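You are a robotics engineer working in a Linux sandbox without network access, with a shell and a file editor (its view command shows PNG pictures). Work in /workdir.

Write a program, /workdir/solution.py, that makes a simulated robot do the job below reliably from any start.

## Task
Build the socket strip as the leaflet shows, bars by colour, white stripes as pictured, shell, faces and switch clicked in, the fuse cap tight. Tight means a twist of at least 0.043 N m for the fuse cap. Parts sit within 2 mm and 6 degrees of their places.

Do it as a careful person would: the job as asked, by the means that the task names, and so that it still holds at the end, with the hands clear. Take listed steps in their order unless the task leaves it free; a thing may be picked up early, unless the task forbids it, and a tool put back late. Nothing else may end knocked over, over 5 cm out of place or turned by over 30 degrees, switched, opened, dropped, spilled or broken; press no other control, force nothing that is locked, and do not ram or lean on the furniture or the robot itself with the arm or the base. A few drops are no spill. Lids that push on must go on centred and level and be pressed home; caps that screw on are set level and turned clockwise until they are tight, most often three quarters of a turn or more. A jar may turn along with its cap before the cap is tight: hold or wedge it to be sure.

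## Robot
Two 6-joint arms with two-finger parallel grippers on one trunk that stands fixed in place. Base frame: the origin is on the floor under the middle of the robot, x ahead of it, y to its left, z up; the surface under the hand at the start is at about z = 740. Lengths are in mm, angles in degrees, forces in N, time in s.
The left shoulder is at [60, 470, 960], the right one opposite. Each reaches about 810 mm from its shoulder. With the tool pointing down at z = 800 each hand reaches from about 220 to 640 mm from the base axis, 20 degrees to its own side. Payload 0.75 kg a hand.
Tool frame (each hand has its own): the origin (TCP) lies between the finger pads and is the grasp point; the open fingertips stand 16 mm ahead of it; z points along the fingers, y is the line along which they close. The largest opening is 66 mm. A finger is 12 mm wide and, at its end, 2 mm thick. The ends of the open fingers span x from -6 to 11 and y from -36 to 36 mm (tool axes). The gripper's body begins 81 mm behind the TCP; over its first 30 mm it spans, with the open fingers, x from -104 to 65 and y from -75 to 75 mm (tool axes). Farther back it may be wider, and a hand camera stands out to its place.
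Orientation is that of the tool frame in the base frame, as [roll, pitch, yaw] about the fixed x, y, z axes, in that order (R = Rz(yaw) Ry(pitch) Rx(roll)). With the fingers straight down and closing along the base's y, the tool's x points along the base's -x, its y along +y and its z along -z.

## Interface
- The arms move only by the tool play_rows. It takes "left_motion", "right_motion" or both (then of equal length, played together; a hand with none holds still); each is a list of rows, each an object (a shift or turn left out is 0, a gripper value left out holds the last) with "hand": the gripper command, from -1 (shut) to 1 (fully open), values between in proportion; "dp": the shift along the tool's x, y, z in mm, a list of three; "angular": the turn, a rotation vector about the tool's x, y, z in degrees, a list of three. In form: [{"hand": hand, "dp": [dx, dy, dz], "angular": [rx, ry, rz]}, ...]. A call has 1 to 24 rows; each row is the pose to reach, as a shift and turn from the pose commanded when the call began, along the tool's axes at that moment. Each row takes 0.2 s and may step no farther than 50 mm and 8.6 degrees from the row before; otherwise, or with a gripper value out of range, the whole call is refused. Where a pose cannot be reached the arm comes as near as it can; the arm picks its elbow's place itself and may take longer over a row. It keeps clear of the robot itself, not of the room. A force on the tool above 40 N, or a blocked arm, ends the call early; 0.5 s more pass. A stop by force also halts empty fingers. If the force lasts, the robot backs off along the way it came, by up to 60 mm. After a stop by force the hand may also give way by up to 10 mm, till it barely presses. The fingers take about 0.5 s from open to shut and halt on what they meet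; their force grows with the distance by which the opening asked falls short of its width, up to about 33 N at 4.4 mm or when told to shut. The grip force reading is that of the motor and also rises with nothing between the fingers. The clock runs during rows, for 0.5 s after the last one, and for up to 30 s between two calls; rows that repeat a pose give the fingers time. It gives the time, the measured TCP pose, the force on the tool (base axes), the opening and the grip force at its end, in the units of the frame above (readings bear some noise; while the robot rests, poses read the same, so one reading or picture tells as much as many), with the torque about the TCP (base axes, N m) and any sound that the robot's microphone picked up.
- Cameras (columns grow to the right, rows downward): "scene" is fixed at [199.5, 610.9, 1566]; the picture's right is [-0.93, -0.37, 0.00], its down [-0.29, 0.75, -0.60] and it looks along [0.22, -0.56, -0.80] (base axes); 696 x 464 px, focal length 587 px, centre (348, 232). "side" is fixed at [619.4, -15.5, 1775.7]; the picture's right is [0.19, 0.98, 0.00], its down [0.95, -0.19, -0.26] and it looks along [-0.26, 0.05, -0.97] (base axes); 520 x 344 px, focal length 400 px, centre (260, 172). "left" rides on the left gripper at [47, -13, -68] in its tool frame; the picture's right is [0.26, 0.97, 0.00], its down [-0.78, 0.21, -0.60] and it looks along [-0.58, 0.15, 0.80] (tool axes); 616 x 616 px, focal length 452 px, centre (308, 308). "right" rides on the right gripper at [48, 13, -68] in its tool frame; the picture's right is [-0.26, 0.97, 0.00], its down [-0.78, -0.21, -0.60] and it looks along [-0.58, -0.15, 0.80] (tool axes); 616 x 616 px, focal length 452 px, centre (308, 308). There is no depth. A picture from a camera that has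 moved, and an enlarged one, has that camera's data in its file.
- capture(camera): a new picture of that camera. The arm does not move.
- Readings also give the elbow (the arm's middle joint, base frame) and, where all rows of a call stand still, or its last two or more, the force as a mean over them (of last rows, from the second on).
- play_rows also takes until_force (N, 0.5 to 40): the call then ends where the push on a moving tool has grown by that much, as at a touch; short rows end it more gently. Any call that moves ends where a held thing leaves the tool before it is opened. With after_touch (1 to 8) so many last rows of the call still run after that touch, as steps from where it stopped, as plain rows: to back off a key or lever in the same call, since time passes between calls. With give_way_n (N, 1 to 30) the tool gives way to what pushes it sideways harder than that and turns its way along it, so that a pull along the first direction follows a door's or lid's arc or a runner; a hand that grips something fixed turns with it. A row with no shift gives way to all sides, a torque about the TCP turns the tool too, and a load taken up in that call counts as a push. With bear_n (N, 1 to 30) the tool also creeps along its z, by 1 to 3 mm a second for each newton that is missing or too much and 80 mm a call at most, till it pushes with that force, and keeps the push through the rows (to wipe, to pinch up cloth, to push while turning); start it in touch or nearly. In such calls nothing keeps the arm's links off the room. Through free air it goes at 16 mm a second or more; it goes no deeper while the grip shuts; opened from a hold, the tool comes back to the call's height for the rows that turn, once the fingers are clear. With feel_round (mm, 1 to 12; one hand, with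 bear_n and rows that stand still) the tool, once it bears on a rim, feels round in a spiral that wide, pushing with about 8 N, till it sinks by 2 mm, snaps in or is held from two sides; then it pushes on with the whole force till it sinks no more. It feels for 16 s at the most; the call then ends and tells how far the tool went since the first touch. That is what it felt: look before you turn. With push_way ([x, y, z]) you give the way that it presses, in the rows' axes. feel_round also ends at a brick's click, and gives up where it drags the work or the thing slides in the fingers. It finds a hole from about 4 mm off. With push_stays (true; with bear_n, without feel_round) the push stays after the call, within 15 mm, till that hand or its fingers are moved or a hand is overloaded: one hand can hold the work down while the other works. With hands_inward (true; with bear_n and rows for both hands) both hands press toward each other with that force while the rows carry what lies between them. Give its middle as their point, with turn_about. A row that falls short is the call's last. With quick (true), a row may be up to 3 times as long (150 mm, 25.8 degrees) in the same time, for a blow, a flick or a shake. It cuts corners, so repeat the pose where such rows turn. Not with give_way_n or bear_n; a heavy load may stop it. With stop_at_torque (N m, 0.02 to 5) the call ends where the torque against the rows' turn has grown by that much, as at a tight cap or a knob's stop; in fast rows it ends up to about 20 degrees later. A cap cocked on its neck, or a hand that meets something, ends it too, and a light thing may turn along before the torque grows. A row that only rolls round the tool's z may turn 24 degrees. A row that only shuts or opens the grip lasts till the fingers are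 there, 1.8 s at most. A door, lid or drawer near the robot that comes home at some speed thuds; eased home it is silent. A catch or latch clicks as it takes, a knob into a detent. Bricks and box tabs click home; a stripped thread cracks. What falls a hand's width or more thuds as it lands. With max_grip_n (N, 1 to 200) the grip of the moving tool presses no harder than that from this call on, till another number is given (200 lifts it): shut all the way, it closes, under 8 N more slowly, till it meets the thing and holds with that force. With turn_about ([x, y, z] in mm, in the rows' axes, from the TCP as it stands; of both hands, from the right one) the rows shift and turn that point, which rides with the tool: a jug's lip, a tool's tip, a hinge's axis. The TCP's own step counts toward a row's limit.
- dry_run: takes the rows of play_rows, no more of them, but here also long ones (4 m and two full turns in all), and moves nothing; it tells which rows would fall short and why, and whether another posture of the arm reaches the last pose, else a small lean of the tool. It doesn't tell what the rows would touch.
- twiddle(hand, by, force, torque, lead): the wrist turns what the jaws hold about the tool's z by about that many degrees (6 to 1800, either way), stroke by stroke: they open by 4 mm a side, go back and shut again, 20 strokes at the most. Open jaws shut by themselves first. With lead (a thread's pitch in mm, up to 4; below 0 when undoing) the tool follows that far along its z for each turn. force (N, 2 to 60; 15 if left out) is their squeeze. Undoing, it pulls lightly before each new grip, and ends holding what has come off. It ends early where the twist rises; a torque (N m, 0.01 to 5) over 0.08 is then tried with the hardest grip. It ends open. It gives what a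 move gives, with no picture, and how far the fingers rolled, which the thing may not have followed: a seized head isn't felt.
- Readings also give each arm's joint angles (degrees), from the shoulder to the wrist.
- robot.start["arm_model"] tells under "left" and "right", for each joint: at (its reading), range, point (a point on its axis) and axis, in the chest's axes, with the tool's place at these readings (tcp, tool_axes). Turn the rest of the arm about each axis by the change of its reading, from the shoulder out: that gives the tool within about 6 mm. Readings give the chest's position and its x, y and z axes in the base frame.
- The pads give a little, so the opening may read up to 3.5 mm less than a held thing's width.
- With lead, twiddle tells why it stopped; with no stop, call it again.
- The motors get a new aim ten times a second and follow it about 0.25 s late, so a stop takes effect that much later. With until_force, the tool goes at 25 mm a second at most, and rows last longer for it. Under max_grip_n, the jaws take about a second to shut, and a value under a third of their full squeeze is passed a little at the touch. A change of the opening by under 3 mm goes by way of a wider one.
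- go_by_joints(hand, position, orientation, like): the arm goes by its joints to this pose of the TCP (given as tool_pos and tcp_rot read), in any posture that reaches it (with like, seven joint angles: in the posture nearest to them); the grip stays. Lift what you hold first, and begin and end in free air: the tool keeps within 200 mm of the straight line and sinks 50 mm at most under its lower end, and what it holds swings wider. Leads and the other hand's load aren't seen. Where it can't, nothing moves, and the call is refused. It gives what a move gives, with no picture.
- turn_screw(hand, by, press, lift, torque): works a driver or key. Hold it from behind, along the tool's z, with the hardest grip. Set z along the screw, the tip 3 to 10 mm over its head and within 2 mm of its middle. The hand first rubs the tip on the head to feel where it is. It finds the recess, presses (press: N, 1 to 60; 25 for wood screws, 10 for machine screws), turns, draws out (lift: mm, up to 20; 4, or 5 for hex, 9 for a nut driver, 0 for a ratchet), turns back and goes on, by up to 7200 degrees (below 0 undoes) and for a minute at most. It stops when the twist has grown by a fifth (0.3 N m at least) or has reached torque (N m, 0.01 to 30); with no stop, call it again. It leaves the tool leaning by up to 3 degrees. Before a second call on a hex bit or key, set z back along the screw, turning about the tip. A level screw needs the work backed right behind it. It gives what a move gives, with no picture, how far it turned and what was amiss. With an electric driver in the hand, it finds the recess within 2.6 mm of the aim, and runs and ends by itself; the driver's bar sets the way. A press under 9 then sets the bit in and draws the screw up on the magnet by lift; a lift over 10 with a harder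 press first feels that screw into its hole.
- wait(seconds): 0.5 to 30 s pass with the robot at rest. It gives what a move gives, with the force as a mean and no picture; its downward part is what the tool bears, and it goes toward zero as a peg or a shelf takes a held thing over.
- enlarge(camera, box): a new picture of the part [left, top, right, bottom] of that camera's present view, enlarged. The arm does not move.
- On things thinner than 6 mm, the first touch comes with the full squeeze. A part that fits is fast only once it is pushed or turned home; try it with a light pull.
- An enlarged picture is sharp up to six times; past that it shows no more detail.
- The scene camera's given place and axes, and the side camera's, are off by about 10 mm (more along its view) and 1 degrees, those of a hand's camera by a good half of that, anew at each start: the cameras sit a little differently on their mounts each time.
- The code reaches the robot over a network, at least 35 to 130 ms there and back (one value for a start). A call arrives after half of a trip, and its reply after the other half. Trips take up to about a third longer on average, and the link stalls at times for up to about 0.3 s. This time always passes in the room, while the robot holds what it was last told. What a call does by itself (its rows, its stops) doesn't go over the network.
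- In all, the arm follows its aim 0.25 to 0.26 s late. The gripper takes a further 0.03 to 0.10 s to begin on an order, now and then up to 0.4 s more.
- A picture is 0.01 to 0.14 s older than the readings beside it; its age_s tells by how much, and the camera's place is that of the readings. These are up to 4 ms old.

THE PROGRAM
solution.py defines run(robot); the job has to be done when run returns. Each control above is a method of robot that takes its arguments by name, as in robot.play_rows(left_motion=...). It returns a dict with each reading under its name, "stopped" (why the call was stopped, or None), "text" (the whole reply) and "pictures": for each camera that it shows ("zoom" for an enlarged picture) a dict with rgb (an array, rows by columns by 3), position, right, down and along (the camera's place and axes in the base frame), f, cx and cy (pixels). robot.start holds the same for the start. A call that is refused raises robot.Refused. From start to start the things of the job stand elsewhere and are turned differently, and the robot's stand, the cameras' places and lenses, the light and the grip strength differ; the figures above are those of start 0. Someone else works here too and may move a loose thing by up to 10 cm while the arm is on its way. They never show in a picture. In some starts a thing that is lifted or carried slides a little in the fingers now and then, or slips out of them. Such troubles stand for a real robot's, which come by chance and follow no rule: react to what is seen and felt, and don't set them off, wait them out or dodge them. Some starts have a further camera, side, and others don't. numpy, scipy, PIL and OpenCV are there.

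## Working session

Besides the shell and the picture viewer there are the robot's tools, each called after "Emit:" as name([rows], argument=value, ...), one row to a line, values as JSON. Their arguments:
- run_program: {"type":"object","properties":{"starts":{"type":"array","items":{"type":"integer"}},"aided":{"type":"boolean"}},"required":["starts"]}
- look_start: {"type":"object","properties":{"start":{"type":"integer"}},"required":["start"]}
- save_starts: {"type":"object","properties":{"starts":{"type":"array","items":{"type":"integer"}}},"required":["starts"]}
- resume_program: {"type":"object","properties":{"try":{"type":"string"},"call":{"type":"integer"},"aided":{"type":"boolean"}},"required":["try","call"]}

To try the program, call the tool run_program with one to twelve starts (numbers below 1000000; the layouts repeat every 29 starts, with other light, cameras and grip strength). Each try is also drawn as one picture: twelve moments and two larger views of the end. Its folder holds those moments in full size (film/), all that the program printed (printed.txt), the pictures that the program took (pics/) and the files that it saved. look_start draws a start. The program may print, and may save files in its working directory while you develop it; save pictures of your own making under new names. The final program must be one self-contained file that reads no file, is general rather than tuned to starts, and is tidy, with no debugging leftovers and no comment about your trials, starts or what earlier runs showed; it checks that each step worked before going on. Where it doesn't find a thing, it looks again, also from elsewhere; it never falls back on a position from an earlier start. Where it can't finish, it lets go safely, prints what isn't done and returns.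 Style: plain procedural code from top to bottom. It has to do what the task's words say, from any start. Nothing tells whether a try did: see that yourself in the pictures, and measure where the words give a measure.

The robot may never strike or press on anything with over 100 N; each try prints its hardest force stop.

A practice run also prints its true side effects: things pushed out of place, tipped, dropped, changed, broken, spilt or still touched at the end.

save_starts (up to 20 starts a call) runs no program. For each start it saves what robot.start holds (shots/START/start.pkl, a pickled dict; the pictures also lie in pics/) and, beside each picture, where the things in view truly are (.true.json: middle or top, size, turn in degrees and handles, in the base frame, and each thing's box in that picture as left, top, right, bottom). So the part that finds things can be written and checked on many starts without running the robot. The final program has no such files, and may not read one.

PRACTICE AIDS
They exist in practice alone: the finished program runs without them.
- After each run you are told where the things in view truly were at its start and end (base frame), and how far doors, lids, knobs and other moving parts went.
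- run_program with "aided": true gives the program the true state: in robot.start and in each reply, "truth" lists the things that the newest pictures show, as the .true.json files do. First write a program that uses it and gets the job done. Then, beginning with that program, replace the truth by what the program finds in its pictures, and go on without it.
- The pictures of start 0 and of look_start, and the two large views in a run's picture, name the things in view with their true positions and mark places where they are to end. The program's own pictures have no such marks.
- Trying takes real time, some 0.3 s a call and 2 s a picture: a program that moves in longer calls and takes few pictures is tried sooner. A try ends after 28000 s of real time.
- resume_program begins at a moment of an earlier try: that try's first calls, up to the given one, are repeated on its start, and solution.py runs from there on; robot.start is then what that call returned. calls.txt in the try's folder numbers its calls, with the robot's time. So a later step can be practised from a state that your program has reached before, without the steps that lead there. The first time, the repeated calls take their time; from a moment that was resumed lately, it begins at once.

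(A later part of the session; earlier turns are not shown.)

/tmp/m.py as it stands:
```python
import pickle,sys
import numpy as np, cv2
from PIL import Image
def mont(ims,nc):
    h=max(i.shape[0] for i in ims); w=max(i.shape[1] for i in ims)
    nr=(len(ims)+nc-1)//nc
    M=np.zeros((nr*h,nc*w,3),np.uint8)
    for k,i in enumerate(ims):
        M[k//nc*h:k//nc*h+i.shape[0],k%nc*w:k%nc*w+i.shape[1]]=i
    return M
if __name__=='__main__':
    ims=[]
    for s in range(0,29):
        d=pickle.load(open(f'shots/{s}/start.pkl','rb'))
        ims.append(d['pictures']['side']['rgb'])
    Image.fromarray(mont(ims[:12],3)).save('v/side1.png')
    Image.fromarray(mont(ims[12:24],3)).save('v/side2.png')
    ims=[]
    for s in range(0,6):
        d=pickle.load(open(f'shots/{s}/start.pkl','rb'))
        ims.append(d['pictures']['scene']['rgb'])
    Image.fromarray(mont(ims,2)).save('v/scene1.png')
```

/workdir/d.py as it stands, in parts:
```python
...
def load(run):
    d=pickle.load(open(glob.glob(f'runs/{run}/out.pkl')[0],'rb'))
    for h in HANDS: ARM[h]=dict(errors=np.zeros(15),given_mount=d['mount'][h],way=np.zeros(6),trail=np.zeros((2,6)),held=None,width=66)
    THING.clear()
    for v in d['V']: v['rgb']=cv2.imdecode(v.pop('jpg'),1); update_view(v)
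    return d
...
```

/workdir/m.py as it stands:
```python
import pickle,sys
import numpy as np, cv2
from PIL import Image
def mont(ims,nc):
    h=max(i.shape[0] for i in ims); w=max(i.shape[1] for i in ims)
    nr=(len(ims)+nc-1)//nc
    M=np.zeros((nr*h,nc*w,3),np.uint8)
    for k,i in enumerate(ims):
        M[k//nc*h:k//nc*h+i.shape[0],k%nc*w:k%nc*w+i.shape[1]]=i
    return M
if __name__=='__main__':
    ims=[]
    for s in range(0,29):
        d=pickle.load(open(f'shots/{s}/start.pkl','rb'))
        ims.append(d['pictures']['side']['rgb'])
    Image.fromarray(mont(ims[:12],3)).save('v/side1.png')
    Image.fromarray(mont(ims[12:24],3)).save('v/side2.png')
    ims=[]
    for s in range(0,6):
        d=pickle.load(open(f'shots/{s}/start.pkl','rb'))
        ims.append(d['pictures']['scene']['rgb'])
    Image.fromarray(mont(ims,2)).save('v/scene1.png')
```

```bash
cd /workdir; cat src/50_survey.py src/70_planning.py src/80_handling.py
```

```text
# ---------------------------------------------------------------------------- survey

# Where the left hand's camera looks (x, y), from how far, and the tool's yaw and tilt.
SURVEY = ((470, 50, 400, -35, 0), (440, 90, 330, 90, -37), (440, 270, 390, -20, -20),
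          (470, 60, 350, -105, -5), (460, 60, 390, 170, -35), (480, 250, 400, -175, -30))

ERROR_SIZES = np.array([0.5, 0.5, 0.5, 2.5, 2.5, 2.5, 10, 5, 5, 7, 7, 7, 1.2, 1.2, 1.2])
MAP_CELL = 2.0
MAP_XY = np.dstack(np.mgrid[200:800:MAP_CELL, -520:520:MAP_CELL])


def looking(hand, point, distance, yaw, tilt):
    """The tool pose that has the point in the middle of the picture."""
    T = downward(np.zeros(3), yaw, tilt)
    camera = T @ mount(hand)
    return moved(T, point - camera[..., :3, 2] * distance - camera[..., :3, 3])


def begin(robot):
    STATE.update(robot=robot, sightings=[])
    for hand in HANDS:
        picture = robot.start["pictures"][hand]
        ARM[hand] = dict(errors=np.zeros(15), bias=np.zeros(6), held=None,
                         given_mount=inv(read_pose(robot.start, hand)) @ camera_pose(picture),
                         lens=dict(f=picture["f"], cx=picture["cx"], cy=picture["cy"], size=len(picture["rgb"])))
    take_in(robot.start)
    for hand in HANDS:
        q = ARM[hand]["q"]
        ARM[hand]["aim"] = q - trailing(q, np.zeros(6))


def plan_view(view, picture, z):
    """The picture laid onto the map's grid at this height, and where it is valid."""
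    pixels = project(view, np.dstack([MAP_XY, np.full(MAP_XY.shape[:2], z)]))
    pixels = pixels.clip(-99, 9999).astype(np.float32)
    return (cv2.remap(picture, pixels, None, cv2.INTER_LINEAR),
            cv2.remap(view["free"], pixels, None, cv2.INTER_NEAREST).astype(np.float32))


def shell_guesses(view):
    """Places and turns of light bars of a shell's size with something darker on both sides."""
    light, valid = plan_view(view, pyramid(view, 0).min(2), BOARD_Z + 18)
    layers = cv2.resize(np.dstack([light * valid, valid]), None, fx=0.5, fy=0.5, interpolation=cv2.INTER_AREA)
    middle = cv2.resize(MAP_XY, layers.shape[1::-1], interpolation=cv2.INTER_AREA)
    grid = np.dstack(np.mgrid[-35:36, -35:36]) * 2 * MAP_CELL
    yaws, scores = np.arange(0, 180, 6), []
    for yaw in yaws:
        along, across = np.moveaxis(grid @ about(2, yaw)[:2, :2], 2, 0)
        sums = [cv2.filter2D(layers, -1, np.float32(band / band.sum()), borderType=cv2.BORDER_CONSTANT)
                for band in ((abs(along) < 128) & (abs(across - y) < half)
                             for y, half in ((0, 24), (-41, 7), (41, 7)))]
        inner, *beside = (s[..., 0] / np.maximum(s[..., 1], 0.01) for s in sums)
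        scores.append((inner - np.maximum(*beside)) * np.sqrt(sums[0][..., 1].clip(0)) * (sums[0][..., 1] > 0.3))
    score, yaw, guesses = np.max(scores, 0), yaws[np.argmax(scores, 0)], []
    for _ in range(3):
        cell = np.unravel_index(score.argmax(), score.shape)
        if score[cell] > 0.1:
            guesses.append(flat(*middle[cell], BOARD_Z, yaw[cell]))
            along, across = np.moveaxis((middle - middle[cell]) @ about(2, yaw[cell])[:2, :2], 2, 0)
            score[(abs(along) < 200) & (abs(across) < 45)] = 0
    return guesses


def note_sighting(view, name, T, firmness):
    """Keeps a fitted pose of a landmark, or of the fingers, for the calibration."""
    spread_ = inv(firmness + belief(100, 30)) + inv(belief(0.3, 0.06))
    STATE["sightings"].append(dict(hand=view["hand"], q=view["q"], name=name, seen=inv(view["camera"]) @ T,
                                   root=np.linalg.cholesky(inv(spread_)).T))


def calibrate():
    """Finds the arms' errors with which all sightings show the landmarks flat and in one place."""
    sightings = STATE["sightings"]
    names = sorted({s["name"] for s in sightings} - {"fingers"})

    def sighted(s, errors):
        return true_pose(s["hand"], s["q"], errors) @ mount(s["hand"], errors) @ s["seen"]

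    def misfit(s, x):
        errors = x[:, 15 * HANDS.index(s["hand"]):][:, :15]
        T = sighted(s, errors)
        if s["name"] == "fingers":
            expected, mid = true_pose(s["hand"], s["q"], errors), np.zeros(3)
        else:
            place = x[:, 30 + 3 * names.index(s["name"]):]
            expected, mid = flat(place[:, 0], place[:, 1], BOARD_Z, place[:, 2]), MODEL[s["name"]]["mid"]
        return np.c_[apply(T, mid) - apply(expected, mid), turn_of(T @ inv(expected))] @ s["root"].T

    x = [ARM[hand]["errors"] for hand in HANDS]
    for name in names:
        T = np.array([sighted(s, ARM[s["hand"]]["errors"]) for s in sightings if s["name"] == name])
        typical = T[np.sqrt(norm((T[:, None] - T) * [90, 90, 90, 1], axis=(2, 3))).sum(1).argmin()]
        x.append([*typical[:2, 3], yaw_of(typical)])
    x = np.concatenate(x)
    weight = 1 / np.r_[ERROR_SIZES, ERROR_SIZES, np.full(3 * len(names), 1e4)] ** 2
    for tolerance in np.r_[np.geomspace(100, 4, 7), 4]:
        trials = x + np.r_[np.zeros((1, len(x))), np.eye(len(x)) * 1e-3]
        e = np.stack([misfit(s, trials) for s in sightings], 1)
        trust = 1 / (1 + (norm(e[0], axis=1) / tolerance) ** 2)
        e = (e * trust[:, None]).reshape(len(trials), -1)
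        J = (e[1:] - e[0]).T / 1e-3
        x = x - np.linalg.solve(J.T @ J + np.diag(weight), J.T @ e[0] + weight * x)
    ARM["left"]["errors"], ARM["right"]["errors"] = x[:15], x[15:30]
    for s, value in zip(sightings, trust):
        s["trust"] = value
    return {name: flat(a, b, BOARD_Z, yaw) for name, (a, b, yaw) in zip(names, x[30:].reshape(-1, 3))}


def find_shell(view, kind, guesses, prior):
    guesses = [T @ flat(x, 0, 0, yaw) for T in guesses for yaw in (0, 180) for x in (-40, 0, 40)]
    return best_fit([view], MODEL[kind], slide(view, MODEL[kind], guesses, 1, 14)[:3], prior)


def fused(views, pictures, z):
    """The mean of the views' pictures on the map."""
    layers = [plan_view(view, picture, z) for view, picture in zip(views, pictures)]
    count = sum(valid for _, valid in layers)
    return sum(layer * valid for layer, valid in layers) / np.maximum(count, 1), count > 0


def on_map(T, kind, margin=0):
    """The map's cells under a thing that lies flat."""
    local = (MAP_XY - T[:2, 3]) @ T[:2, :2]
    model = MODEL[kind]
    return ((local > model["low"][:2] - margin) & (local < model["high"][:2] + margin)).all(2)


def find_board(views, shell):
    """The board is the patch that has the colour of the shell's surroundings."""
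    around = on_map(shell, "lower", 45) & ~on_map(shell, "lower", 20)
    layers = [plan_view(view, pyramid(view, 0), BOARD_Z) for view in views]
    votes = count = 0
    for layer, valid in layers:
        ring = layer[around & (valid > 0)]
        if len(ring) > 300:
            darker = ring[ring[:, 1] <= np.median(ring[:, 1])]
            change = layer - np.median(darker, 0)
            alike = (abs(change[..., 1]) < 0.4) & (abs(change[..., 2] - change[..., 0]) < 0.12)
            votes, count = votes + alike * valid, count + valid
    patch = cv2.morphologyEx(np.uint8(votes > count / 2), cv2.MORPH_OPEN, np.ones((5, 5), np.uint8))
    labels = cv2.connectedComponents(patch)[1]
    cells = MAP_XY[labels == np.bincount(labels[around & (patch > 0)]).argmax()]
    middle, (length, width), yaw = cv2.minAreaRect(cells.astype(np.float32))
    guess = flat(*middle, BOARD_Z, yaw + 90 * (width > length))
    guesses = [guess @ flat(x, y, 0) for x in (0, -20, 20) for y in (0, -20, 20)]
    return best_fit(views, MODEL["board"], guesses, belief([20, 20, 0.1], [0.01, 0.01, 3]))[0]


def sight_landmarks(views, places):
    """Fits the landmarks and the fingers anew in each view, and calibrates by them."""
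    STATE["sightings"] = []
    for view in views:
        for name, place in places.items():
            screens = [(other, T) for other, T in places.items() if other not in (name, "board")]
            T, score, firmness = fit([view], MODEL[name], place, belief(10, 2), screens=screens)
            if score > 0.4:
                note_sighting(view, name, T, firmness)
        whole = dict(view, free=np.ones_like(view["free"]))
        T, score, firmness = fit([whole], finger_model(view["width"]), view["tool"], belief(3, 1))
        if score > 0.55:
            note_sighting(view, "fingers", T, firmness)
    places = calibrate()
    for view in views:
        update_view(view)
    return places


def calibrate_by(views):
    """Calibrates both arms by the shells and the board, and gives the places of these."""
    STATE["sightings"] = []
    for view in views:
        guesses = shell_guesses(view)
        found = {kind: find_shell(view, kind, guesses, belief(30, 6)) for kind in ("lower", "upper")}
        for kind, (T, score, firmness) in found.items():
            rivals = [other for U, other, _ in found.values()
                      if other > score > 0 and norm(U[:2, 3] - T[:2, 3]) < 60]
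            if score > 0.5 and not rivals:
                note_sighting(view, kind, T, firmness)
    if {s["name"] for s in STATE["sightings"]} != {"lower", "upper"}:
        return None
    places = calibrate()
    for view in views:
        update_view(view)
    places = sight_landmarks(views, places)
    places = sight_landmarks(views, dict(places, board=find_board(views, places["lower"])))
    for hand in HANDS:
        trusted = [s["name"] for s in STATE["sightings"] if s["hand"] == hand and s["trust"] > 0.5]
        if "fingers" not in trusted or len(trusted) - trusted.count("fingers") < 6:
            return None
    return places if len(places) == 3 else None


def survey_views(hand, shift=(0, 0)):
    views, side = [], SIDE[hand]
    for x, y, distance, yaw, tilt in SURVEY:
        goal = looking(hand, np.array([x + shift[0], side * y + shift[1], BOARD_Z]), distance, side * yaw, tilt)
        if within_range(joints_for(hand, goal)):
            bring(hand, goal, 66)
            views.append(snap(hand))
    return views


def look_at(point, radius, toward=Z, hands=HANDS, unlike=(), distance=190):
    """A close view of the point, from about the given direction and not from those of others."""
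    yaw, tilt = (a.ravel() for a in np.meshgrid(np.arange(0, 360, 15), np.arange(-45, 31, 7.5)))
    options = []
    for hand in hands:
        poses = looking(hand, point, distance, yaw, tilt)
        back = -(poses @ mount(hand))[:, :3, 2]
        lowest = apply(poses, hand_points(66))[..., 2].min(1)
        poses = moved(poses, back * (np.maximum(BOARD_Z + 80 - lowest, 0) / back[:, 2])[:, None])
        q = joints_for(hand, poses)
        cost = angle_between(back, toward) + 0.12 * abs(q - ARM[hand]["q"]).max(1)
        cost += 25 * (hand != STATE.get("active")) + 1000 * ~within_range(q, 3)
        cost += 4 * np.maximum(angle_between(back, Z) - 45, 0)
        for view in unlike:
            cost += 3 * np.maximum(40 - angle_between(back, view["camera"][:3, 3] - point), 0)
        options.append((cost.min(), hand, poses[cost.argmin()]))
    cost, hand, goal = min(options, key=lambda option: option[0])
    if cost >= 1000:
        raise Trouble("no camera reaches the place %s" % point.round())
    bring(hand, goal, 66)
    return snap(hand, point, radius)


# ---------------------------------------------------------------------------- planning


def all_round(z, width, cost=0):
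    return [((0, 0, z), about(2, yaw) @ X, width, cost) for yaw in range(0, 180, 15)]


# The point between the pads, the closing axis, the part's width there, and a dislike.
GRIPS = {
    "lower": [((x, 0, 14), Y, 56, abs(x) / 30) for x in (0, -30, 30, -60, 60)],
    "upper": [((x, 0, 17), Y, 56, abs(x) / 20) for x in (0, -25, 25)],
    "bar": [((x, 0, 20), Y, 4.8, abs(x) / 25) for x in (0, -50, 50)],
    "inlet": [((4.5, 0, 20), Y, 25.9, 0), ((4.5, 0, 12), Y, 25.9, 0.3), ((0, 0, 20), X, 22, 1),
              ((0, 0, 12), X, 22, 1.3)],
    "holder": all_round(35, 16) + all_round(25, 16, 0.3),
    "shutter": [((0, 0, 11), Y, 5, 0), ((0, 0, 11), X, 15, 0.5), ((0, 0, 1.5), X, 22, 1),
                ((0, 0, 1.5), Y, 16, 1)],
    "face": [((0, 0, 13), Y, 46, 0), ((0, 0, 13), X, 46, 0)],
    "fuse": all_round(29, 6),
    "switch": all_round(19, 22) + all_round(6, 15.1, 0.5),
    "cap": all_round(11, 17.9) + all_round(7.5, 17.9, 0.3),
}
FOLD = {"lower": 1, "upper": 1, "bar": 2, "inlet": 1, "holder": 4, "shutter": 2, "face": 1,
        "fuse": 24, "switch": 24, "cap": 24}
PICK_GAP, RELEASE_GAP = 3.5, 2.0
FIELD_LOW, FIELD_SIZE = np.array([150, -600]), np.array([700, 1200])


@lru_cache(None)
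def grasps_of(kind):
    """All ways to hold a part: tool poses in the part's frame, widths and costs."""
    poses, widths, costs = [], [], []
    angles = np.arange(0, 360, 7.5)
    for point, axis, width, cost in GRIPS[kind]:
        for closing in (axis, -axis):
            R = np.c_[np.cross(closing, -Z), closing, -Z] @ about(1, angles)
            for depth in (5, 3, 1.5):
                poses.append(pose(point + R @ [-3.2, 0, depth - 16], R))
                widths.append(0 * angles + width)
                costs.append(0 * angles + cost + 0.3 * (5 - depth))
    poses, widths, costs = map(np.concatenate, (poses, widths, costs))
    free = np.ones(len(poses), bool)
    for shift in (Z + X, Z - X):
        points = apply(poses, hand_points(widths + 1.5)[:, :128] + shift)
        free &= ~inside(MODEL[kind]["shapes"], points).any(1)
    return poses[free], widths[free], costs[free]


def field_cells(points):
    cells = np.clip(np.round(points[..., :2] - FIELD_LOW).astype(int), 0, FIELD_SIZE - 1)
    return cells[..., 0], cells[..., 1]


def heights(without=()):
    """The height of everything on the table, widened by a little and by some more."""
    local = apply(inv(STATE["board"]), np.dstack([*np.indices(FIELD_SIZE) + FIELD_LOW[:, None, None],
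                                                  np.zeros(FIELD_SIZE)]))
    beyond = (abs(local[..., :2]) - MODEL["board"]["high"][:2]).max(2)
    field = np.where(beyond < 0, BOARD_Z, TABLE_Z + 1.5).astype(np.float32)
    for name, thing in THING.items():
        if name not in without and thing["pose"] is not None:
            points = apply(thing["pose"], skin_of(thing["kind"]))
            np.maximum.at(field, field_cells(points), points[:, 2].astype(np.float32))
    return [cv2.dilate(field, cv2.getStructuringElement(cv2.MORPH_ELLIPSE, (size, size)))
            for size in (3, 9)]


def reach_cost(hand, poses):
    """How awkward the arm stands at these poses; infinite where it cannot come down to them."""
    q = joints_for(hand, poses)
    tilt = angle_between(poses[..., :3, 2], -Z)
    cost = (tilt / 30) ** 2 + np.maximum(50 - q[..., 2], 0) / 15 + np.maximum(abs(q[..., 5]) - 140, 0) / 30
    good = within_range(q, 4) & within_range(joints_for(hand, moved(poses, 40 * Z))) & (tilt < 56)
    return np.where(good, cost, np.inf)


def room_cost(poses, widths, gap, fields):
    """How tight it is round the hand at these poses; infinite where it would touch."""
    points = np.concatenate([apply(poses, hand_points(widths + 2 * gap)),
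                             apply(poses, hand_points(widths)[:, :64])], 1)
    cells = field_cells(points)
    back = 16 - np.r_[HAND_POINTS[:, 2], HAND_POINTS[:64, 2]]
    near, far = ((points[..., 2] - field[cells] - 0.05 * back).min(1) for field in fields)
    return np.where(near > 0.8, np.clip(2.5 - near, 0, 2) / 2 + np.clip(1 - far, 0, 3) / 2, np.inf)


def grasp_costs(hand, kind, places, gap, fields, chosen=None):
    """The cost of each grasp (columns) of the part at each of its places (rows)."""
    grasps, widths, _ = grasps_of(kind)
    cost = np.full((len(places), len(grasps)), np.inf)
    steep = places[:, 2, :3] @ grasps[:, :3, 2].T < -0.55
    i, j = np.nonzero(steep if chosen is None else steep & chosen)
    poses = places[i] @ grasps[j]
    value = reach_cost(hand, poses) + (poses[:, 2, 1] / 0.35) ** 2
    for part in np.array_split(np.flatnonzero(np.isfinite(value)), len(value) // 3000 + 1):
        value[part] += room_cost(poses[part], widths[j[part]], gap, fields) if fields else 0
    cost[i, j] = value
    return cost


def alike_seats(kind, seat):
    return seat @ flat(0, 0, 0, np.arange(FOLD[kind]) * 360 / FOLD[kind])


def direct_plan(name, seat):
    """The best hand and grasp that take the part straight to its seat in the strip."""
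    thing, fields = THING[name], heights([name])
    kind, plans = thing["kind"], []
    seats = alike_seats(kind, seat)
    for hand in HANDS:
        first = grasp_costs(hand, kind, thing["pose"][None], PICK_GAP, fields)[0] + grasps_of(kind)[2]
        total = first + grasp_costs(hand, kind, THING["lower"]["pose"] @ seats, RELEASE_GAP, fields,
                                    np.isfinite(first))
        i, j = np.unravel_index(total.argmin(), total.shape)
        plans.append(dict(cost=total[i, j], hand=hand, grasp=j, seat=seats[i]))
    return min(plans, key=lambda plan: plan["cost"])


# ---------------------------------------------------------------------------- handling


def middle_of(name):
    return apply(THING[name]["pose"], MODEL[THING[name]["kind"]]["mid"])


def radius_of(kind):
    return norm(MODEL[kind]["high"] - MODEL[kind]["low"]) / 2


def screens_for(name):
    """The things that may hide a part of this one."""
    return [(thing["kind"], thing["pose"]) for other, thing in THING.items()
            if other != name and thing["pose"] is not None
            and norm(middle_of(other) - middle_of(name)) < radius_of(thing["kind"]) + radius_of(THING[name]["kind"]) + 30]


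def refit(name, views, prior, stages=WIDE):
    """Fits a known thing anew, from where it is thought to be. Gives the fit's score."""
    thing = THING[name]
    model, screens = MODEL[thing["kind"]], screens_for(name)
    guesses = [thing["pose"]] + slide(views[0], model, [thing["pose"]], 2, 14, screens)
    T, score, firmness = best_fit(views, model, guesses, prior, stages=stages, screens=screens,
                                  expected=thing["pose"])
    if score > 0.3:
        thing.update(pose=T, firmness=firmness)
    return score


def pick(name, hand, index):
    arm, thing = ARM[hand], THING[name]
    grasp, width, _ = (column[index] for column in grasps_of(thing["kind"]))
    bring(hand, moved(thing["pose"] @ grasp, 38 * Z), 66)
    view = snap(hand, middle_of(name), radius_of(thing["kind"]) + 15)
    before = thing["pose"]
    score = refit(name, [view], belief([4, 4, 0.4], [1, 1, 4]))
    note("pregrasp", name, view, before, score)
    goal = thing["pose"] @ grasp
    top = apply(thing["pose"], hull_of(thing["kind"]))[:, 2].max() - apply(goal, hand_points(width))[:, 2].min()
    settle(hand, moved(goal, (top + 3) * Z), 1.5, width + 2 * PICK_GAP)
    follow(hand, straight(hand, tool(hand), goal, 2.5))
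    print("   at grasp", error_at(hand, goal).round(1))
    set_grip(hand, 0)
    print("   closed", arm["width"], width, STATE["reply"][hand + "_grasp_force"], error_at(hand, goal).round(1))
    arm.update(held=name, grip=inv(tool(hand)) @ thing["pose"])
    follow(hand, straight(hand, tool(hand), moved(goal, 35 * Z), 6))


def look_in_hand(hand):
    arm = ARM[hand]
    name = arm["held"]
    thing = THING[name]
    before = thing["pose"] = tool(hand) @ arm["grip"]
    view = snap(hand, middle_of(name), radius_of(thing["kind"]) + 6)
    score = refit(name, [view], belief([3, 3, 1], 5))
    note("in hand", name, view, before, score)
    arm["grip"] = inv(tool(hand)) @ thing["pose"]


def look_at_strip(hand, name):
    view = snap(hand)
    before = THING[name]["pose"]
    score = refit(name, [view], belief([5, 5, 1], [0.3, 0.3, 3]))
    note("strip", name, view, before, score)
```

```bash
cd /workdir; cat x.py d.py ov.py solution.py build.sh
```

```text
# development helpers
import sys; sys.path.insert(0,'/workdir')
from main import *
import main, pickle, time
np.set_printoptions(precision=1,suppress=True,linewidth=200)
N=[0]
def note(what,name,view,before,score):
    th=THING[name]; m=MODEL[th['kind']]; T=th['pose']; im=view['rgb'].copy()
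    for u in edges_in_view(view,m,T,screens_for(name))[1]: cv2.circle(im,(int(u[0]*8),int(u[1]*8)),5,(255,0,255),-1,cv2.LINE_AA,3)
    N[0]+=1; cv2.imwrite(f'n{N[0]:03d}_{what}_{name}.jpg'.replace(' ','_'),im[...,::-1])
    sd=np.sqrt(np.diag(inv(th.get('firmness',np.zeros((6,6)))+belief(50,50))))
    print(f'  [{N[0]}] {what} {name} {score:.2f}',apply(T,m['mid'])-apply(before,m['mid']),turn_of(T@inv(before)),'sd',sd)
main.note=note
KIND={'lower shell':'lower','upper shell':'upper','power inlet':'inlet','fuse holder':'holder','ceramic fuse':'fuse','safety shutter':'shutter','switch button':'switch','fuse cap':'cap','socket face':'face'}
def from_truth(TR,L):
    tl=[t for t in TR if t['name']=='lower shell'][0]
    W=L['lower']@inv(flat(*tl['centre'][:2],751,tl['yaw'])); STATE['board']=L['board']; STATE['W']=W
    for t in TR:
        kind='bar' if 'bar' in t['name'] else KIND.get(t['name'])
        if not kind: continue
        name=t['name'].split()[0]+' bar' if kind=='bar' else kind
        if kind in('shutter','face'): name+=' %d'%sum(x['kind']==kind for x in THING.values())
        THING[name]=dict(kind=kind,pose=L.get(kind,W@flat(*t['centre'][:2],t['foot_top_z'][0],t['yaw'])),tilt=t['tilt'])
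    THING['rack']=dict(kind='rack',pose=moved(THING['green bar']['pose'],-2*Z)); THING['block']=dict(kind='block',pose=moved(THING['fuse']['pose'],-2*Z))
def dump(tag):
    pickle.dump((ARM,THING,{k:v for k,v in STATE.items() if k not in('robot','reply','lens')}),open(f'state_{tag}.pkl','wb')); print('dump',tag,'t',STATE['reply']['time_s'])
def restore(robot,path):
    a,t,s=pickle.load(open(path,'rb')); ARM.update(a); THING.update(t); STATE.update(s); STATE['robot']=robot; take_in(robot.start)
SEAT={**{c+' bar':(flat(45,y,3),7) for c,y in GROOVES_Y.items()},'inlet':(flat(-118.6,0,3),19),'holder':(flat(-82,0,3),7),'upper':(flat(0,0,16),14),**{f'shutter {i}':(flat(u,0,29.3),2.7) for i,u in enumerate(SOCKETS_X)},**{f'face {i}':(flat(u,0,32),7) for i,u in enumerate(SOCKETS_X)},'fuse':(flat(-82,0,24),24),'switch':(flat(-52,0,27),12),'cap':(flat(-82,0,44),4)}
def force(h): return np.array(STATE['reply'][h+'_wrist_force'])
def sound(): return [l for l in STATE['reply']['text'].split('\n') if 'sound' in l.lower() or 'click' in l.lower()]
def tell(robot,h,names):
    r=robot.capture(camera='scene'); W=STATE['W']
    lo=[t for t in r['truth'] if t['name']=='lower shell']
    for t in r['truth']:
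        if any(n in t['name'] for n in names): print('   truth',t['name'],t['centre'],t['yaw'],t['tilt'],t.get('foot_top_z'))
from main import *
import main, pickle, glob, json, time
from m import mont
from PIL import Image
np.set_printoptions(precision=2,suppress=True,linewidth=170)
def load(run):
    d=pickle.load(open(glob.glob(f'runs/{run}/out.pkl')[0],'rb'))
    for h in HANDS: ARM[h]=dict(errors=np.zeros(15),given_mount=d['mount'][h],way=np.zeros(6),trail=np.zeros((2,6)),held=None,width=66)
    THING.clear()
    for v in d['V']: v['rgb']=cv2.imdecode(v.pop('jpg'),1); update_view(v)
    return d
def draw(view,model,T,im=None,col=(255,0,255),screens=()):
    im=view['rgb'].copy() if im is None else im
    for u in edges_in_view(view,MODEL[model] if isinstance(model,str) else model,T,screens)[1]: cv2.circle(im,(int(u[0]*8),int(u[1]*8)),5,col,-1,cv2.LINE_AA,3)
    return im
def show(ims,nc,name='a',scale=1):
    M=mont(ims,nc)
    if scale!=1: M=cv2.resize(M,None,fx=scale,fy=scale,interpolation=cv2.INTER_AREA)
    Image.fromarray(M).save(f'v/{name}.png')
def truth(s):
    th={}
    for f in glob.glob(f'shots/{s%29}/pics/*.true.json'):
        for t in json.load(open(f))['things']: th[(t['name'],tuple(t['centre']))]=t
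    return list(th.values())
import sys,glob,cv2
from m import mont
run=sys.argv[1]; ids=[int(a) for a in sys.argv[3:]]; size=int(sys.argv[2])
ims=[]
for i in ids:
    f=glob.glob(f'runs/{run}/n{i:03d}_*.jpg')[0]; im=cv2.resize(cv2.imread(f),(size,size),interpolation=cv2.INTER_AREA)
    cv2.putText(im,f.split('/')[-1][1:-4],(3,14),0,.5,(0,255,255),1,cv2.LINE_AA); ims.append(im)
cv2.imwrite('v/a.png',mont(ims,max(1,1600//size)))
import sys; sys.path.insert(0,'/workdir')
from x import *
def put_in(name,strip='lower'):
    seat,entry=SEAT[name]; plan=direct_plan(name,seat); h=plan['hand']; arm=ARM[h]; kind=THING[name]['kind']; w=grasps_of(kind)[1][plan['grasp']]
    print(name,h,'cost',round(plan['cost'],1))
    pick(name,h,plan['grasp'])
    aim=lambda: THING['lower']['pose']@plan['seat']@inv(arm['grip'])
    travel(h,moved(aim(),(entry+22)*Z))
    look_in_hand(h); look_at_strip(h,'lower')
    goal=aim(); point=arm['grip'][:3,3]; R=THING['lower']['pose'][:3,:3]
    err=lambda: (error_at(h,goal,point)@R,turn_of(tool(h)@inv(goal))@R,force(h))
    settle(h,moved(goal,(entry+3)*Z),.8,None,point); print('   settled',*err())
    shift=np.zeros(3)
    for k in range(8):
        descend(h,moved(goal,(entry-3.5)*Z+shift),12); e=error_at(h,goal,point); print('   try',*err())
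        if e[2]<entry-1.6: break
        shift[:2]-=.5*e[:2]
    follow(h,straight(h,tool(h),moved(goal,-2*Z+shift),2.5)); print('   down',*err(),sound())
    set_grip(h,w+2*RELEASE_GAP); arm['held']=None; THING[name]['pose']=THING['lower']['pose']@plan['seat']
    follow(h,straight(h,tool(h),moved(tool(h),35*Z),4)); set_grip(h,66)
    v=snap(h); b=THING['lower']['pose']; note('after','lower',v,b,refit('lower',[v],belief([5,5,1],[.3,.3,3])))
    b=THING[name]['pose']=THING['lower']['pose']@plan['seat']
    v=snap(h,middle_of(name),radius_of(kind)+10); note('after',name,v,b,refit(name,[v],belief(2,3)))
def run(robot):
    begin(robot); L=calibrate_by(survey_views('left')+survey_views('right')); from_truth(robot.start['truth'],L); dump('survey')
    for name in list(SEAT)[:6]:
        put_in(name); dump(name.split()[0])
    park('left'); tell(robot,'left',['bar','shell','inlet','holder'])
#!/bin/sh
cd /workdir; cat src/*.py > main.py
```

```bash
cd /workdir; ls start0/pics shots/9 shots/9/pics runs/015_start9 | head -100; cat runs/015_start9/printed.txt | head -120; python -c "
import json
print(json.dumps(json.load(open('shots/9/pics/000_scene.true.json')))[:6000])"
```

```text
runs/015_start9:
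calls.txt
film
film.png
n001_pregrasp_brown_bar.jpg
n002_in_hand_brown_bar.jpg
n003_strip_lower.jpg
n004_after_lower.jpg
n005_after_brown_bar.jpg
n006_pregrasp_green_bar.jpg
n007_in_hand_green_bar.jpg
n008_strip_lower.jpg
n009_after_lower.jpg
n010_after_green_bar.jpg
n011_pregrasp_blue_bar.jpg
n012_in_hand_blue_bar.jpg
n013_strip_lower.jpg
n014_after_lower.jpg
n015_after_blue_bar.jpg
n016_pregrasp_inlet.jpg
n017_in_hand_inlet.jpg
n018_strip_lower.jpg
n019_after_lower.jpg
n020_after_inlet.jpg
n021_pregrasp_holder.jpg
n022_in_hand_holder.jpg
n023_strip_lower.jpg
n024_after_lower.jpg
n025_after_holder.jpg
n026_pregrasp_upper.jpg
n027_in_hand_upper.jpg
n028_strip_lower.jpg
n029_after_lower.jpg
n030_after_upper.jpg
pics
printed.txt
solution.py
state_blue.pkl
state_brown.pkl
state_green.pkl
state_holder.pkl
state_inlet.pkl
state_survey.pkl
state_upper.pkl

shots/9:
pics
start.pkl

shots/9/pics:
000_left.json
000_left.png
000_left.true.json
000_right.json
000_right.png
000_right.true.json
000_scene.json
000_scene.png
000_scene.true.json
000_side.json
000_side.png
000_side.true.json

start0/pics:
000_left.json
000_left.png
000_right.json
000_right.png
000_scene.json
000_scene.png
000_side.json
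000_side.png
dump survey t 49.4
brown bar left cost 1.1
  [1] pregrasp brown bar 0.49 [-0.7 -0.1  0.1] [-0.4 -0.1 -0. ] sd [0.1 0.1 0.5 0.6 0.4 0.1]
   at grasp [ 0.3  0.6 -1.2]
   closed 4.2 4.8 32.9 [-0.2  0.3 -1.3]
  [2] in hand brown bar 0.58 [-0.1 -0.3  0. ] [0.6 0.6 0.1] sd [0.1 0.1 0.7 1.  0.3 0.2]
  [3] strip lower 0.63 [0.3 0.  0.5] [-0.   0.1  0. ] sd [ 0.1 50.   0.6  0.5  0.5  0.1]
   settled [ 0.2 -0.6 10.7] [ 0.  -0.2  0. ] [ 0.4 -0.2  0.8]
   try [1.  0.2 7.2] [ 0.2 -0.3  0.1] [-2.7  2.6  5. ]
   try [-0.5 -0.1  7.1] [ 0.   0.  -0.1] [-3.7  2.9  5.2]
   try [0.6 1.4 7.3] [ 0.3 -0.2 -0. ] [0.4 0.6 6.2]
   try [-1.2 -1.3  3.8] [-0.1  0.1  0.1] [-2.9  3.7  3.8]
   down [ 2.1 -0.1  1.3] [ 0.  -0.4  0.2] [-1.4  2.5  2.9] []
  [4] after lower 0.67 [-0.5 -1.5 -0.2] [-0.1  0.1 -0.2] sd [0.  0.2 0.2 0.1 0.3 0. ]
  [5] after brown bar 0.44 [-0.1 -0.   0.1] [0.6 0.4 0.2] sd [0.1 0.1 0.4 0.4 0.4 0.1]
dump brown t 114.6
green bar left cost 2.2
  [6] pregrasp green bar 0.47 [-0.7 -0.3 -0.1] [-0.4  0.  -0. ] sd [0.1 0.1 0.4 0.6 0.5 0.1]
   at grasp [-1.   0.7 -1.2]
   closed 4.0 4.8 32.9 [-0.3  0.9 -1.3]
  [7] in hand green bar 0.40 [ 5.6  0.2 -0.2] [0.8 1.3 0.2] sd [0.2 0.2 1.2 2.5 1.  0.4]
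  [8] strip lower 0.64 [0.1 0.  0.1] [0. 0. 0.] sd [ 0.2 50.   0.7  0.6  0.6  0.1]
   settled [-0.7 -0.7  8.4] [-0.1  0.1 -0.1] [-2.   1.1  0.5]
   try [-0.4  0.5  7. ] [0.  0.1 0.1] [-3.1  3.9  4.6]
   try [1.7 0.5 7. ] [ 0.1 -0.3 -0.1] [ 0.6 -0.6  3.8]
   try [-0.6 -0.9  7. ] [ 0.2 -0.2  0. ] [-3.8  4.1  4.9]
   try [-0.1  0.1  6.9] [0.  0.1 0.2] [-5.9  6.3  6.4]
   try [-0.2 -0.4  7. ] [-0. -0.  0.] [-1.6  0.9  3.7]
   try [0.6 2.2 7. ] [ 0.3 -0.   0.1] [-2.8  2.3  4.1]
   try [1.3 0.7 7.1] [ 0.3 -0.4  0. ] [ 1.  -0.4  4.7]
   try [-0.1 -0.1  7.2] [ 0.1 -0.1  0.1] [-2.8  1.6  4.2]
   down [1.4 1.2 7.2] [ 0.5 -0.5  0.2] [-1.5  1.5  8.1] []
  [9] after lower 0.67 [-1.6 -0.1  0. ] [-0.   0.1 -0.2] sd [0.  0.3 0.2 0.1 0.3 0. ]
  [10] after green bar 0.41 [-0.2  0.8 -1.9] [1.5 4.4 0. ] sd [0.1 0.3 1.1 0.9 0.7 0.1]
dump green t 165.0
blue bar left cost 1.6
  [11] pregrasp blue bar 0.46 [-0.6 -0.5 -0. ] [-0.2 -0.1 -0.1] sd [0.1 0.1 0.4 0.7 0.5 0.1]
   at grasp [-0.4  0.8  0.2]
   closed 3.8 4.8 33.1 [-0.6  0.4  0.1]
  [12] in hand blue bar 0.50 [-0.6 -0.1  0.3] [ 0.5 -1.6 -0.1] sd [0.1 0.1 0.7 1.4 0.4 0.3]
  [13] strip lower 0.60 [-0.2 -0.  -0.2] [0. 0. 0.] sd [ 0.4 50.   0.8  0.5  0.6  0.2]
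   settled [-0.  -1.   9.6] [-0.1  0.3 -0.2] [-0.7  0.6  0.3]
   try [-0.4  0.5  4.1] [-0.1 -0.4  0.4] [-3.2  2.9  2.4]
   down [2.1 1.8 4.3] [ 0.2 -0.6  0.1] [-8.   7.2  6. ] []
  [14] after lower 0.71 [0.1 0.4 0.1] [-0.  -0.2  0. ] sd [0.1 0.2 0.2 0.1 0.2 0. ]
  [15] after blue bar 0.42 [ 0.  -2.1  1.4] [-1.1 -0.9 -0.1] sd [0.1 0.1 0.4 0.6 0.4 0.1]
dump blue t 200.6
inlet left cost 0.3
  [16] pregrasp inlet 0.34 [ 0.6 -1.  -0.5] [-0.  -0.2 -0. ] sd [0.  0.1 0.4 0.4 0.2 0.2]
   at grasp [ 2.7 -3.6  7.2]
   closed 7.0 25.9 33.3 [ 9.3 -0.8 14.6]
  [17] in hand inlet 0.10 [0. 0. 0.] [ 0.  0. -0.] sd [0.  0.1 0.4 0.4 0.2 0.2]
  [18] strip lower 0.72 [-0.5  0.6 -0.1] [ 0.  -0.  -0.1] sd [0.4 0.1 1.  0.4 1.  0.2]
   settled [ 0.3 -0.1 21.3] [-0.2 -0.1  0. ] [ 0.2 -0.4 -0.3]
   try [-0.8 -0.6 15.5] [-0.   0.4 -0.1] [0.6 0.4 1.3]
   down [ 0.1  0.2 -1.8] [ 0.1  0.  -0.1] [-0.2 -1.   1.5] []
  [19] after lower 0.63 [-0.2  0.1 -0.3] [0.  0.1 0. ] sd [0.1 0.1 0.2 0.1 0.4 0. ]
  [20] after inlet 0.30 [0. 0. 0.] [0. 0. 0.] sd [0.  0.1 0.4 0.4 0.2 0.2]
dump inlet t 235.1
holder left cost 0.0
  [21] pregrasp holder 0.41 [-0.4 -0.6 -0. ] [-0.6  0.2 -0.2] sd [0.  0.2 0.4 0.2 0.1 0.4]
   at grasp [-0.7  0.3 -0.2]
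   closed 15.1 16.0 33.2 [-0.2  0.9 -1. ]
  [22] in hand holder 0.41 [-0.2  0.6  0.3] [0.3 0.9 0.1] sd [0.1 0.1 0.3 0.2 0.2 0.3]
  [23] strip lower 0.72 [0.5 0.1 0.2] [ 0. -0. -0.] sd [0.1 0.1 0.4 0.3 0.2 0.1]
   settled [-0.2 -0.1  9.6] [-0.1 -0.1 -0.1] [ 1.  -1.1  0.7]
   try [-0.2 -0.2  4.6] [ 0.3  0.  -0.1] [ 0.3 -0.6  0.9]
   down [ 0.5  0.1 -0.7] [ 0.1 -0.2 -0.1] [-3.3  1.6  1.3] []
  [24] after lower 0.72 [ 0.1  0.  -0.2] [-0.  0.  0.] sd [0.1 0.1 0.3 0.2 0.3 0.1]
  [25] after holder 0.44 [ 0.2 -0.4 -1. ] [-0.2  0.3  0.2] sd [0.1 0.1 0.3 0.1 0.1 0.5]
dump holder t 261.7
upper left cost 0.0
  [26] pregrasp upper 0.68 [-0.3 -0.5  0.4] [-0.2  0.2 -0.1] sd [0.1 0.1 0.2 0.1 0.3 0. ]
   at grasp [-0.4  1.9 -2.2]
   closed 55.4 56.0 32.5 [-0.1  1.7 -2.5]
  [27] in hand upper 0.65 [-0.2 -0.  -0.1] [0.  0.3 0. ] sd [0.  0.1 0.1 0.1 0.2 0. ]
  [28] strip lower 0.60 [-1.1 -0.  -0. ] [-0.   0.   0.4] sd [13.6 50.  47.9 48.   9.7 13. ]
   settled [-0.4  0.2 16.4] [-0.1  0.2 -0.1] [-0.8  1.3  0. ]
   try [ 1.2  1.  14.8] [ 0.2 -0.3  0.2] [-0.8 -0.2  3.1]
   try [-0.7  0.8 14. ] [ 0.3 -0.1  0. ] [ 0.6 -0.9  4.8]
   try [ 1.6 -1.1 14.5] [ 0.  -0.2  0. ] [-0.7  0.7  3.4]
   try [-0.2  0.8 14.3] [ 0.3 -0.2  0. ] [-1.1 -0.5  6.7]
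   try [ 0.1 -0.6 14.2] [ 0.  -0.3  0.1] [-1.8  3.1  3.8]
   try [ 0.2  1.2 13.7] [ 0.2 -0.2 -0.1] [ 1.8 -0.9  6.7]
   try [-0.6 -0.8 14.4] [ 0.  -0.1  0. ] [0.1 1.1 3.5]
   try [-1.   0.1 14.4] [0.2 0.1 0. ] [-3.6  4.3  4.9]
   down [ 4.3  1.4 14.1] [ 0.9 -0.7 -0.2] [-2.5  2.2 12.8] []
  [29] after lower 0.00 [0. 0. 0.] [-0. -0.  0.] sd [13.6 50.  47.9 48.   9.7 13. ]
  [30] after upper 0.27 [0. 0. 0.] [-0. -0.  0.] sd [0.  0.1 0.1 0.1 0.2 0. ]
dump upper t 312.5
   truth lower shell [457.0, 70.0, 762.0] -90.0 0 [751.0, 773.0]
   truth brown contact bar [441.0, 25.0, 765.0] -90.0 10 [754.0, 776.0]
   truth green contact bar [450.0, 26.0, 772.0] -90.0 3 [761.0, 783.0]
   truth blue contact bar [471.0, 22.0, 769.0] -90.0 3 [754.0, 783.0]
   truth power inlet [539.0, 181.0, 763.0] 31.0 0 [751.0, 775.0]
   truth fuse holder [457.0, 152.0, 776.0] -90.0 0 [754.0, 799.0]
   truth upper shell [456.0, 67.0, 792.0] -90.0 6 [768.0, 816.0]
{"time_s": 0.0, "things": [{"name": "lower shell", "centre": [459.0, 70.0, 762.0], "size": [260.0, 56.0, 22.0], "yaw": -90.0, "tilt": 0, "foot_top_z": [751.0, 773.0], "box": [384, 202, 488, 321]}, {"name": "brown contact bar", "centre": [309.0, 287.0, 764.0], "size": [150.0, 5.0, 22.0], "yaw": -90.0, "tilt": 0, "foot_top_z": [753.0, 775.0], "box": [411, 130, 450, 174]}, {"name": "green contact bar", "centre": [344.0, 287.0, 764.0], "size": [150.0, 5.0, 22.0], "yaw": -90.0, "tilt": 0, "foot_top_z": [753.0, 775.0], "box": [426, 137, 464, 182]}, {"name": "blue contact bar", "centre": [379.0, 287.0, 764.0], "size": [150.0, 5.0, 22.0], "yaw": -90.0, "tilt": 0, "foot_top_z": [753.0, 775.0], "box": [440, 144, 479, 190]}, {"name": "power inlet", "centre": [535.0, 182.0, 763.0], "size": [22.0, 34.0, 24.0], "yaw": 34.0, "tilt": 0, "foot_top_z": [751.0, 775.0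], "box": [497, 226, 513, 248]}, {"name": "fuse holder", "centre": [301.0, 149.0, 773.0], "size": [20.0, 20.0, 45.0], "yaw": -42.0, "tilt": 0, "foot_top_z": [751.0, 796.0], "box": [384, 177, 396, 199]}, {"name": "ceramic fuse", "centre": [307.0, -100.0, 769.0], "size": [6.0, 6.0, 32.0], "yaw": -90.0, "tilt": 0, "foot_top_z": [753.0, 785.0], "box": [311, 272, 315, 281]}, {"name": "safety shutter", "centre": [276.0, -362.0, 749.0], "size": [22.0, 16.0, 13.0], "yaw": 129.0, "tilt": 0, "foot_top_z": [743.0, 756.0], "box": [190, 383, 202, 397]}, {"name": "safety shutter", "centre": [280.0, 54.0, 757.0], "size": [22.0, 16.0, 13.0], "yaw": 167.0, "tilt": 0, "foot_top_z": [751.0, 764.0], "box": [347, 213, 360, 225]}, {"name": "safety shutter", "centre": [258.0, -181.0, 752.0], "size": [22.0, 16.0, 13.0], "yaw": -11.0, "tilt": 37, "foot_top_z": [740.0, 765.0], "box": [259, 296, 271, 308]}, {"name": "upper shell", "centre": [364.0, 70.0, 762.0], "size": [260.0, 56.0, 23.0], "yaw": -90.0, "tilt": 0, "foot_top_z": [751.0, 774.0], "box": [340, 179, 444, 291]}, {"name": "switch button", "centre": [631.0, -39.0, 752.0], "size": [22.0, 22.0, 25.0], "yaw": -86.0, "tilt": 180, "foot_top_z": [740.0, 765.0], "box": [485, 353, 500, 368]}, {"name": "fuse cap", "centre": [284.0, -262.0, 747.0], "size": [18.0, 18.0, 15.0], "yaw": -156.0, "tilt": 0, "foot_top_z": [740.0, 755.0], "box": [237, 339, 249, 352]}, {"name": "socket face", "centre": [449.0, -110.0, 758.0], "size": [46.0, 46.0, 15.0], "yaw": -90.0, "tilt": 0, "foot_top_z": [751.0, 766.0], "box": [357, 310, 395, 347]}, {"name": "socket face", "centre": [477.0, -192.0, 758.0], "size": [46.0, 46.0, 15.0], "yaw": -34.0, "tilt": 0, "foot_top_z": [751.0, 766.0], "box": [342, 358, 379, 395]}, {"name": "socket face", "centre": [557.0, -170.0, 758.0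], "size": [46.0, 46.0, 15.0], "yaw": 104.0, "tilt": 0, "foot_top_z": [751.0, 766.0], "box": [391, 376, 429, 415]}]}
```

View /workdir/start0/pics/000_scene.png

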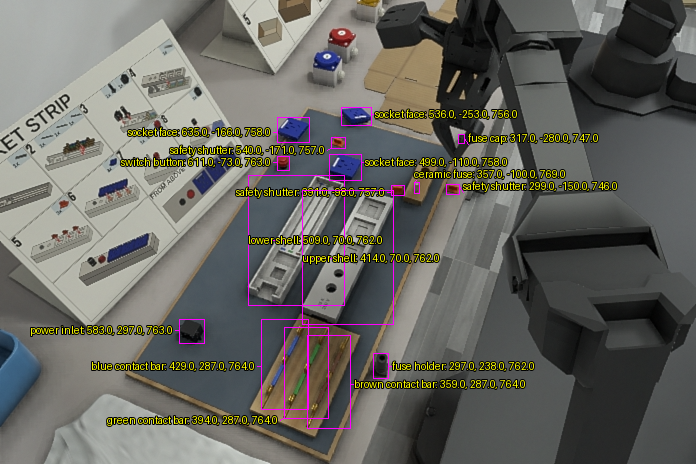

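```bash
cd /workdir; python ov.py 015_start9 530 16 17 2 3 15 24; grep -n "" runs/015_start9/calls.txt | sed -n 1,60p | cut -c1-150
```

```text
1:1 2.4 s play_rows
2:2 4.2 s play_rows
3:3 4.4 s capture
4:4 8.8 s play_rows
5:5 8.9 s capture
6:6 13.4 s play_rows
7:7 13.5 s capture
8:8 16.7 s play_rows
9:9 16.8 s capture
10:10 20.3 s play_rows
11:11 20.4 s capture
12:12 22.4 s play_rows
13:13 22.5 s capture
14:14 27.2 s play_rows
15:15 28.4 s play_rows
16:16 31.2 s play_rows
17:17 31.3 s capture
18:18 35.8 s play_rows
19:19 35.9 s capture
20:20 40.3 s play_rows
21:21 40.4 s capture
22:22 43.7 s play_rows
23:23 43.8 s capture
24:24 47.2 s play_rows
25:25 47.4 s capture
26:26 49.4 s play_rows
27:27 49.5 s capture
28:28 73.1 s play_rows
29:29 74.5 s play_rows
30:30 78.8 s play_rows
31:31 78.9 s enlarge
32:32 81.2 s play_rows
33:33 82.7 s play_rows
34:34 83.9 s play_rows
35:35 86.0 s play_rows
36:36 90.0 s play_rows
37:37 90.2 s enlarge
38:38 90.4 s capture
39:39 92.4 s play_rows
40:40 94.2 s play_rows
41:41 96.0 s play_rows
42:42 97.8 s play_rows
43:43 99.7 s play_rows
44:44 101.7 s play_rows
45:45 103.7 s play_rows
46:46 105.8 s play_rows
47:47 107.9 s play_rows
48:48 109.1 s play_rows
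49:49 110.7 s play_rows
50:50 113.2 s play_rows
51:51 114.6 s play_rows
52:52 114.7 s capture
53:53 115.1 s enlarge
54:54 118.6 s play_rows
55:55 118.7 s enlarge
56:56 120.9 s play_rows
57:57 122.3 s play_rows
58:58 123.5 s play_rows
59:59 125.5 s play_rows
60:60 129.6 s play_rows
```

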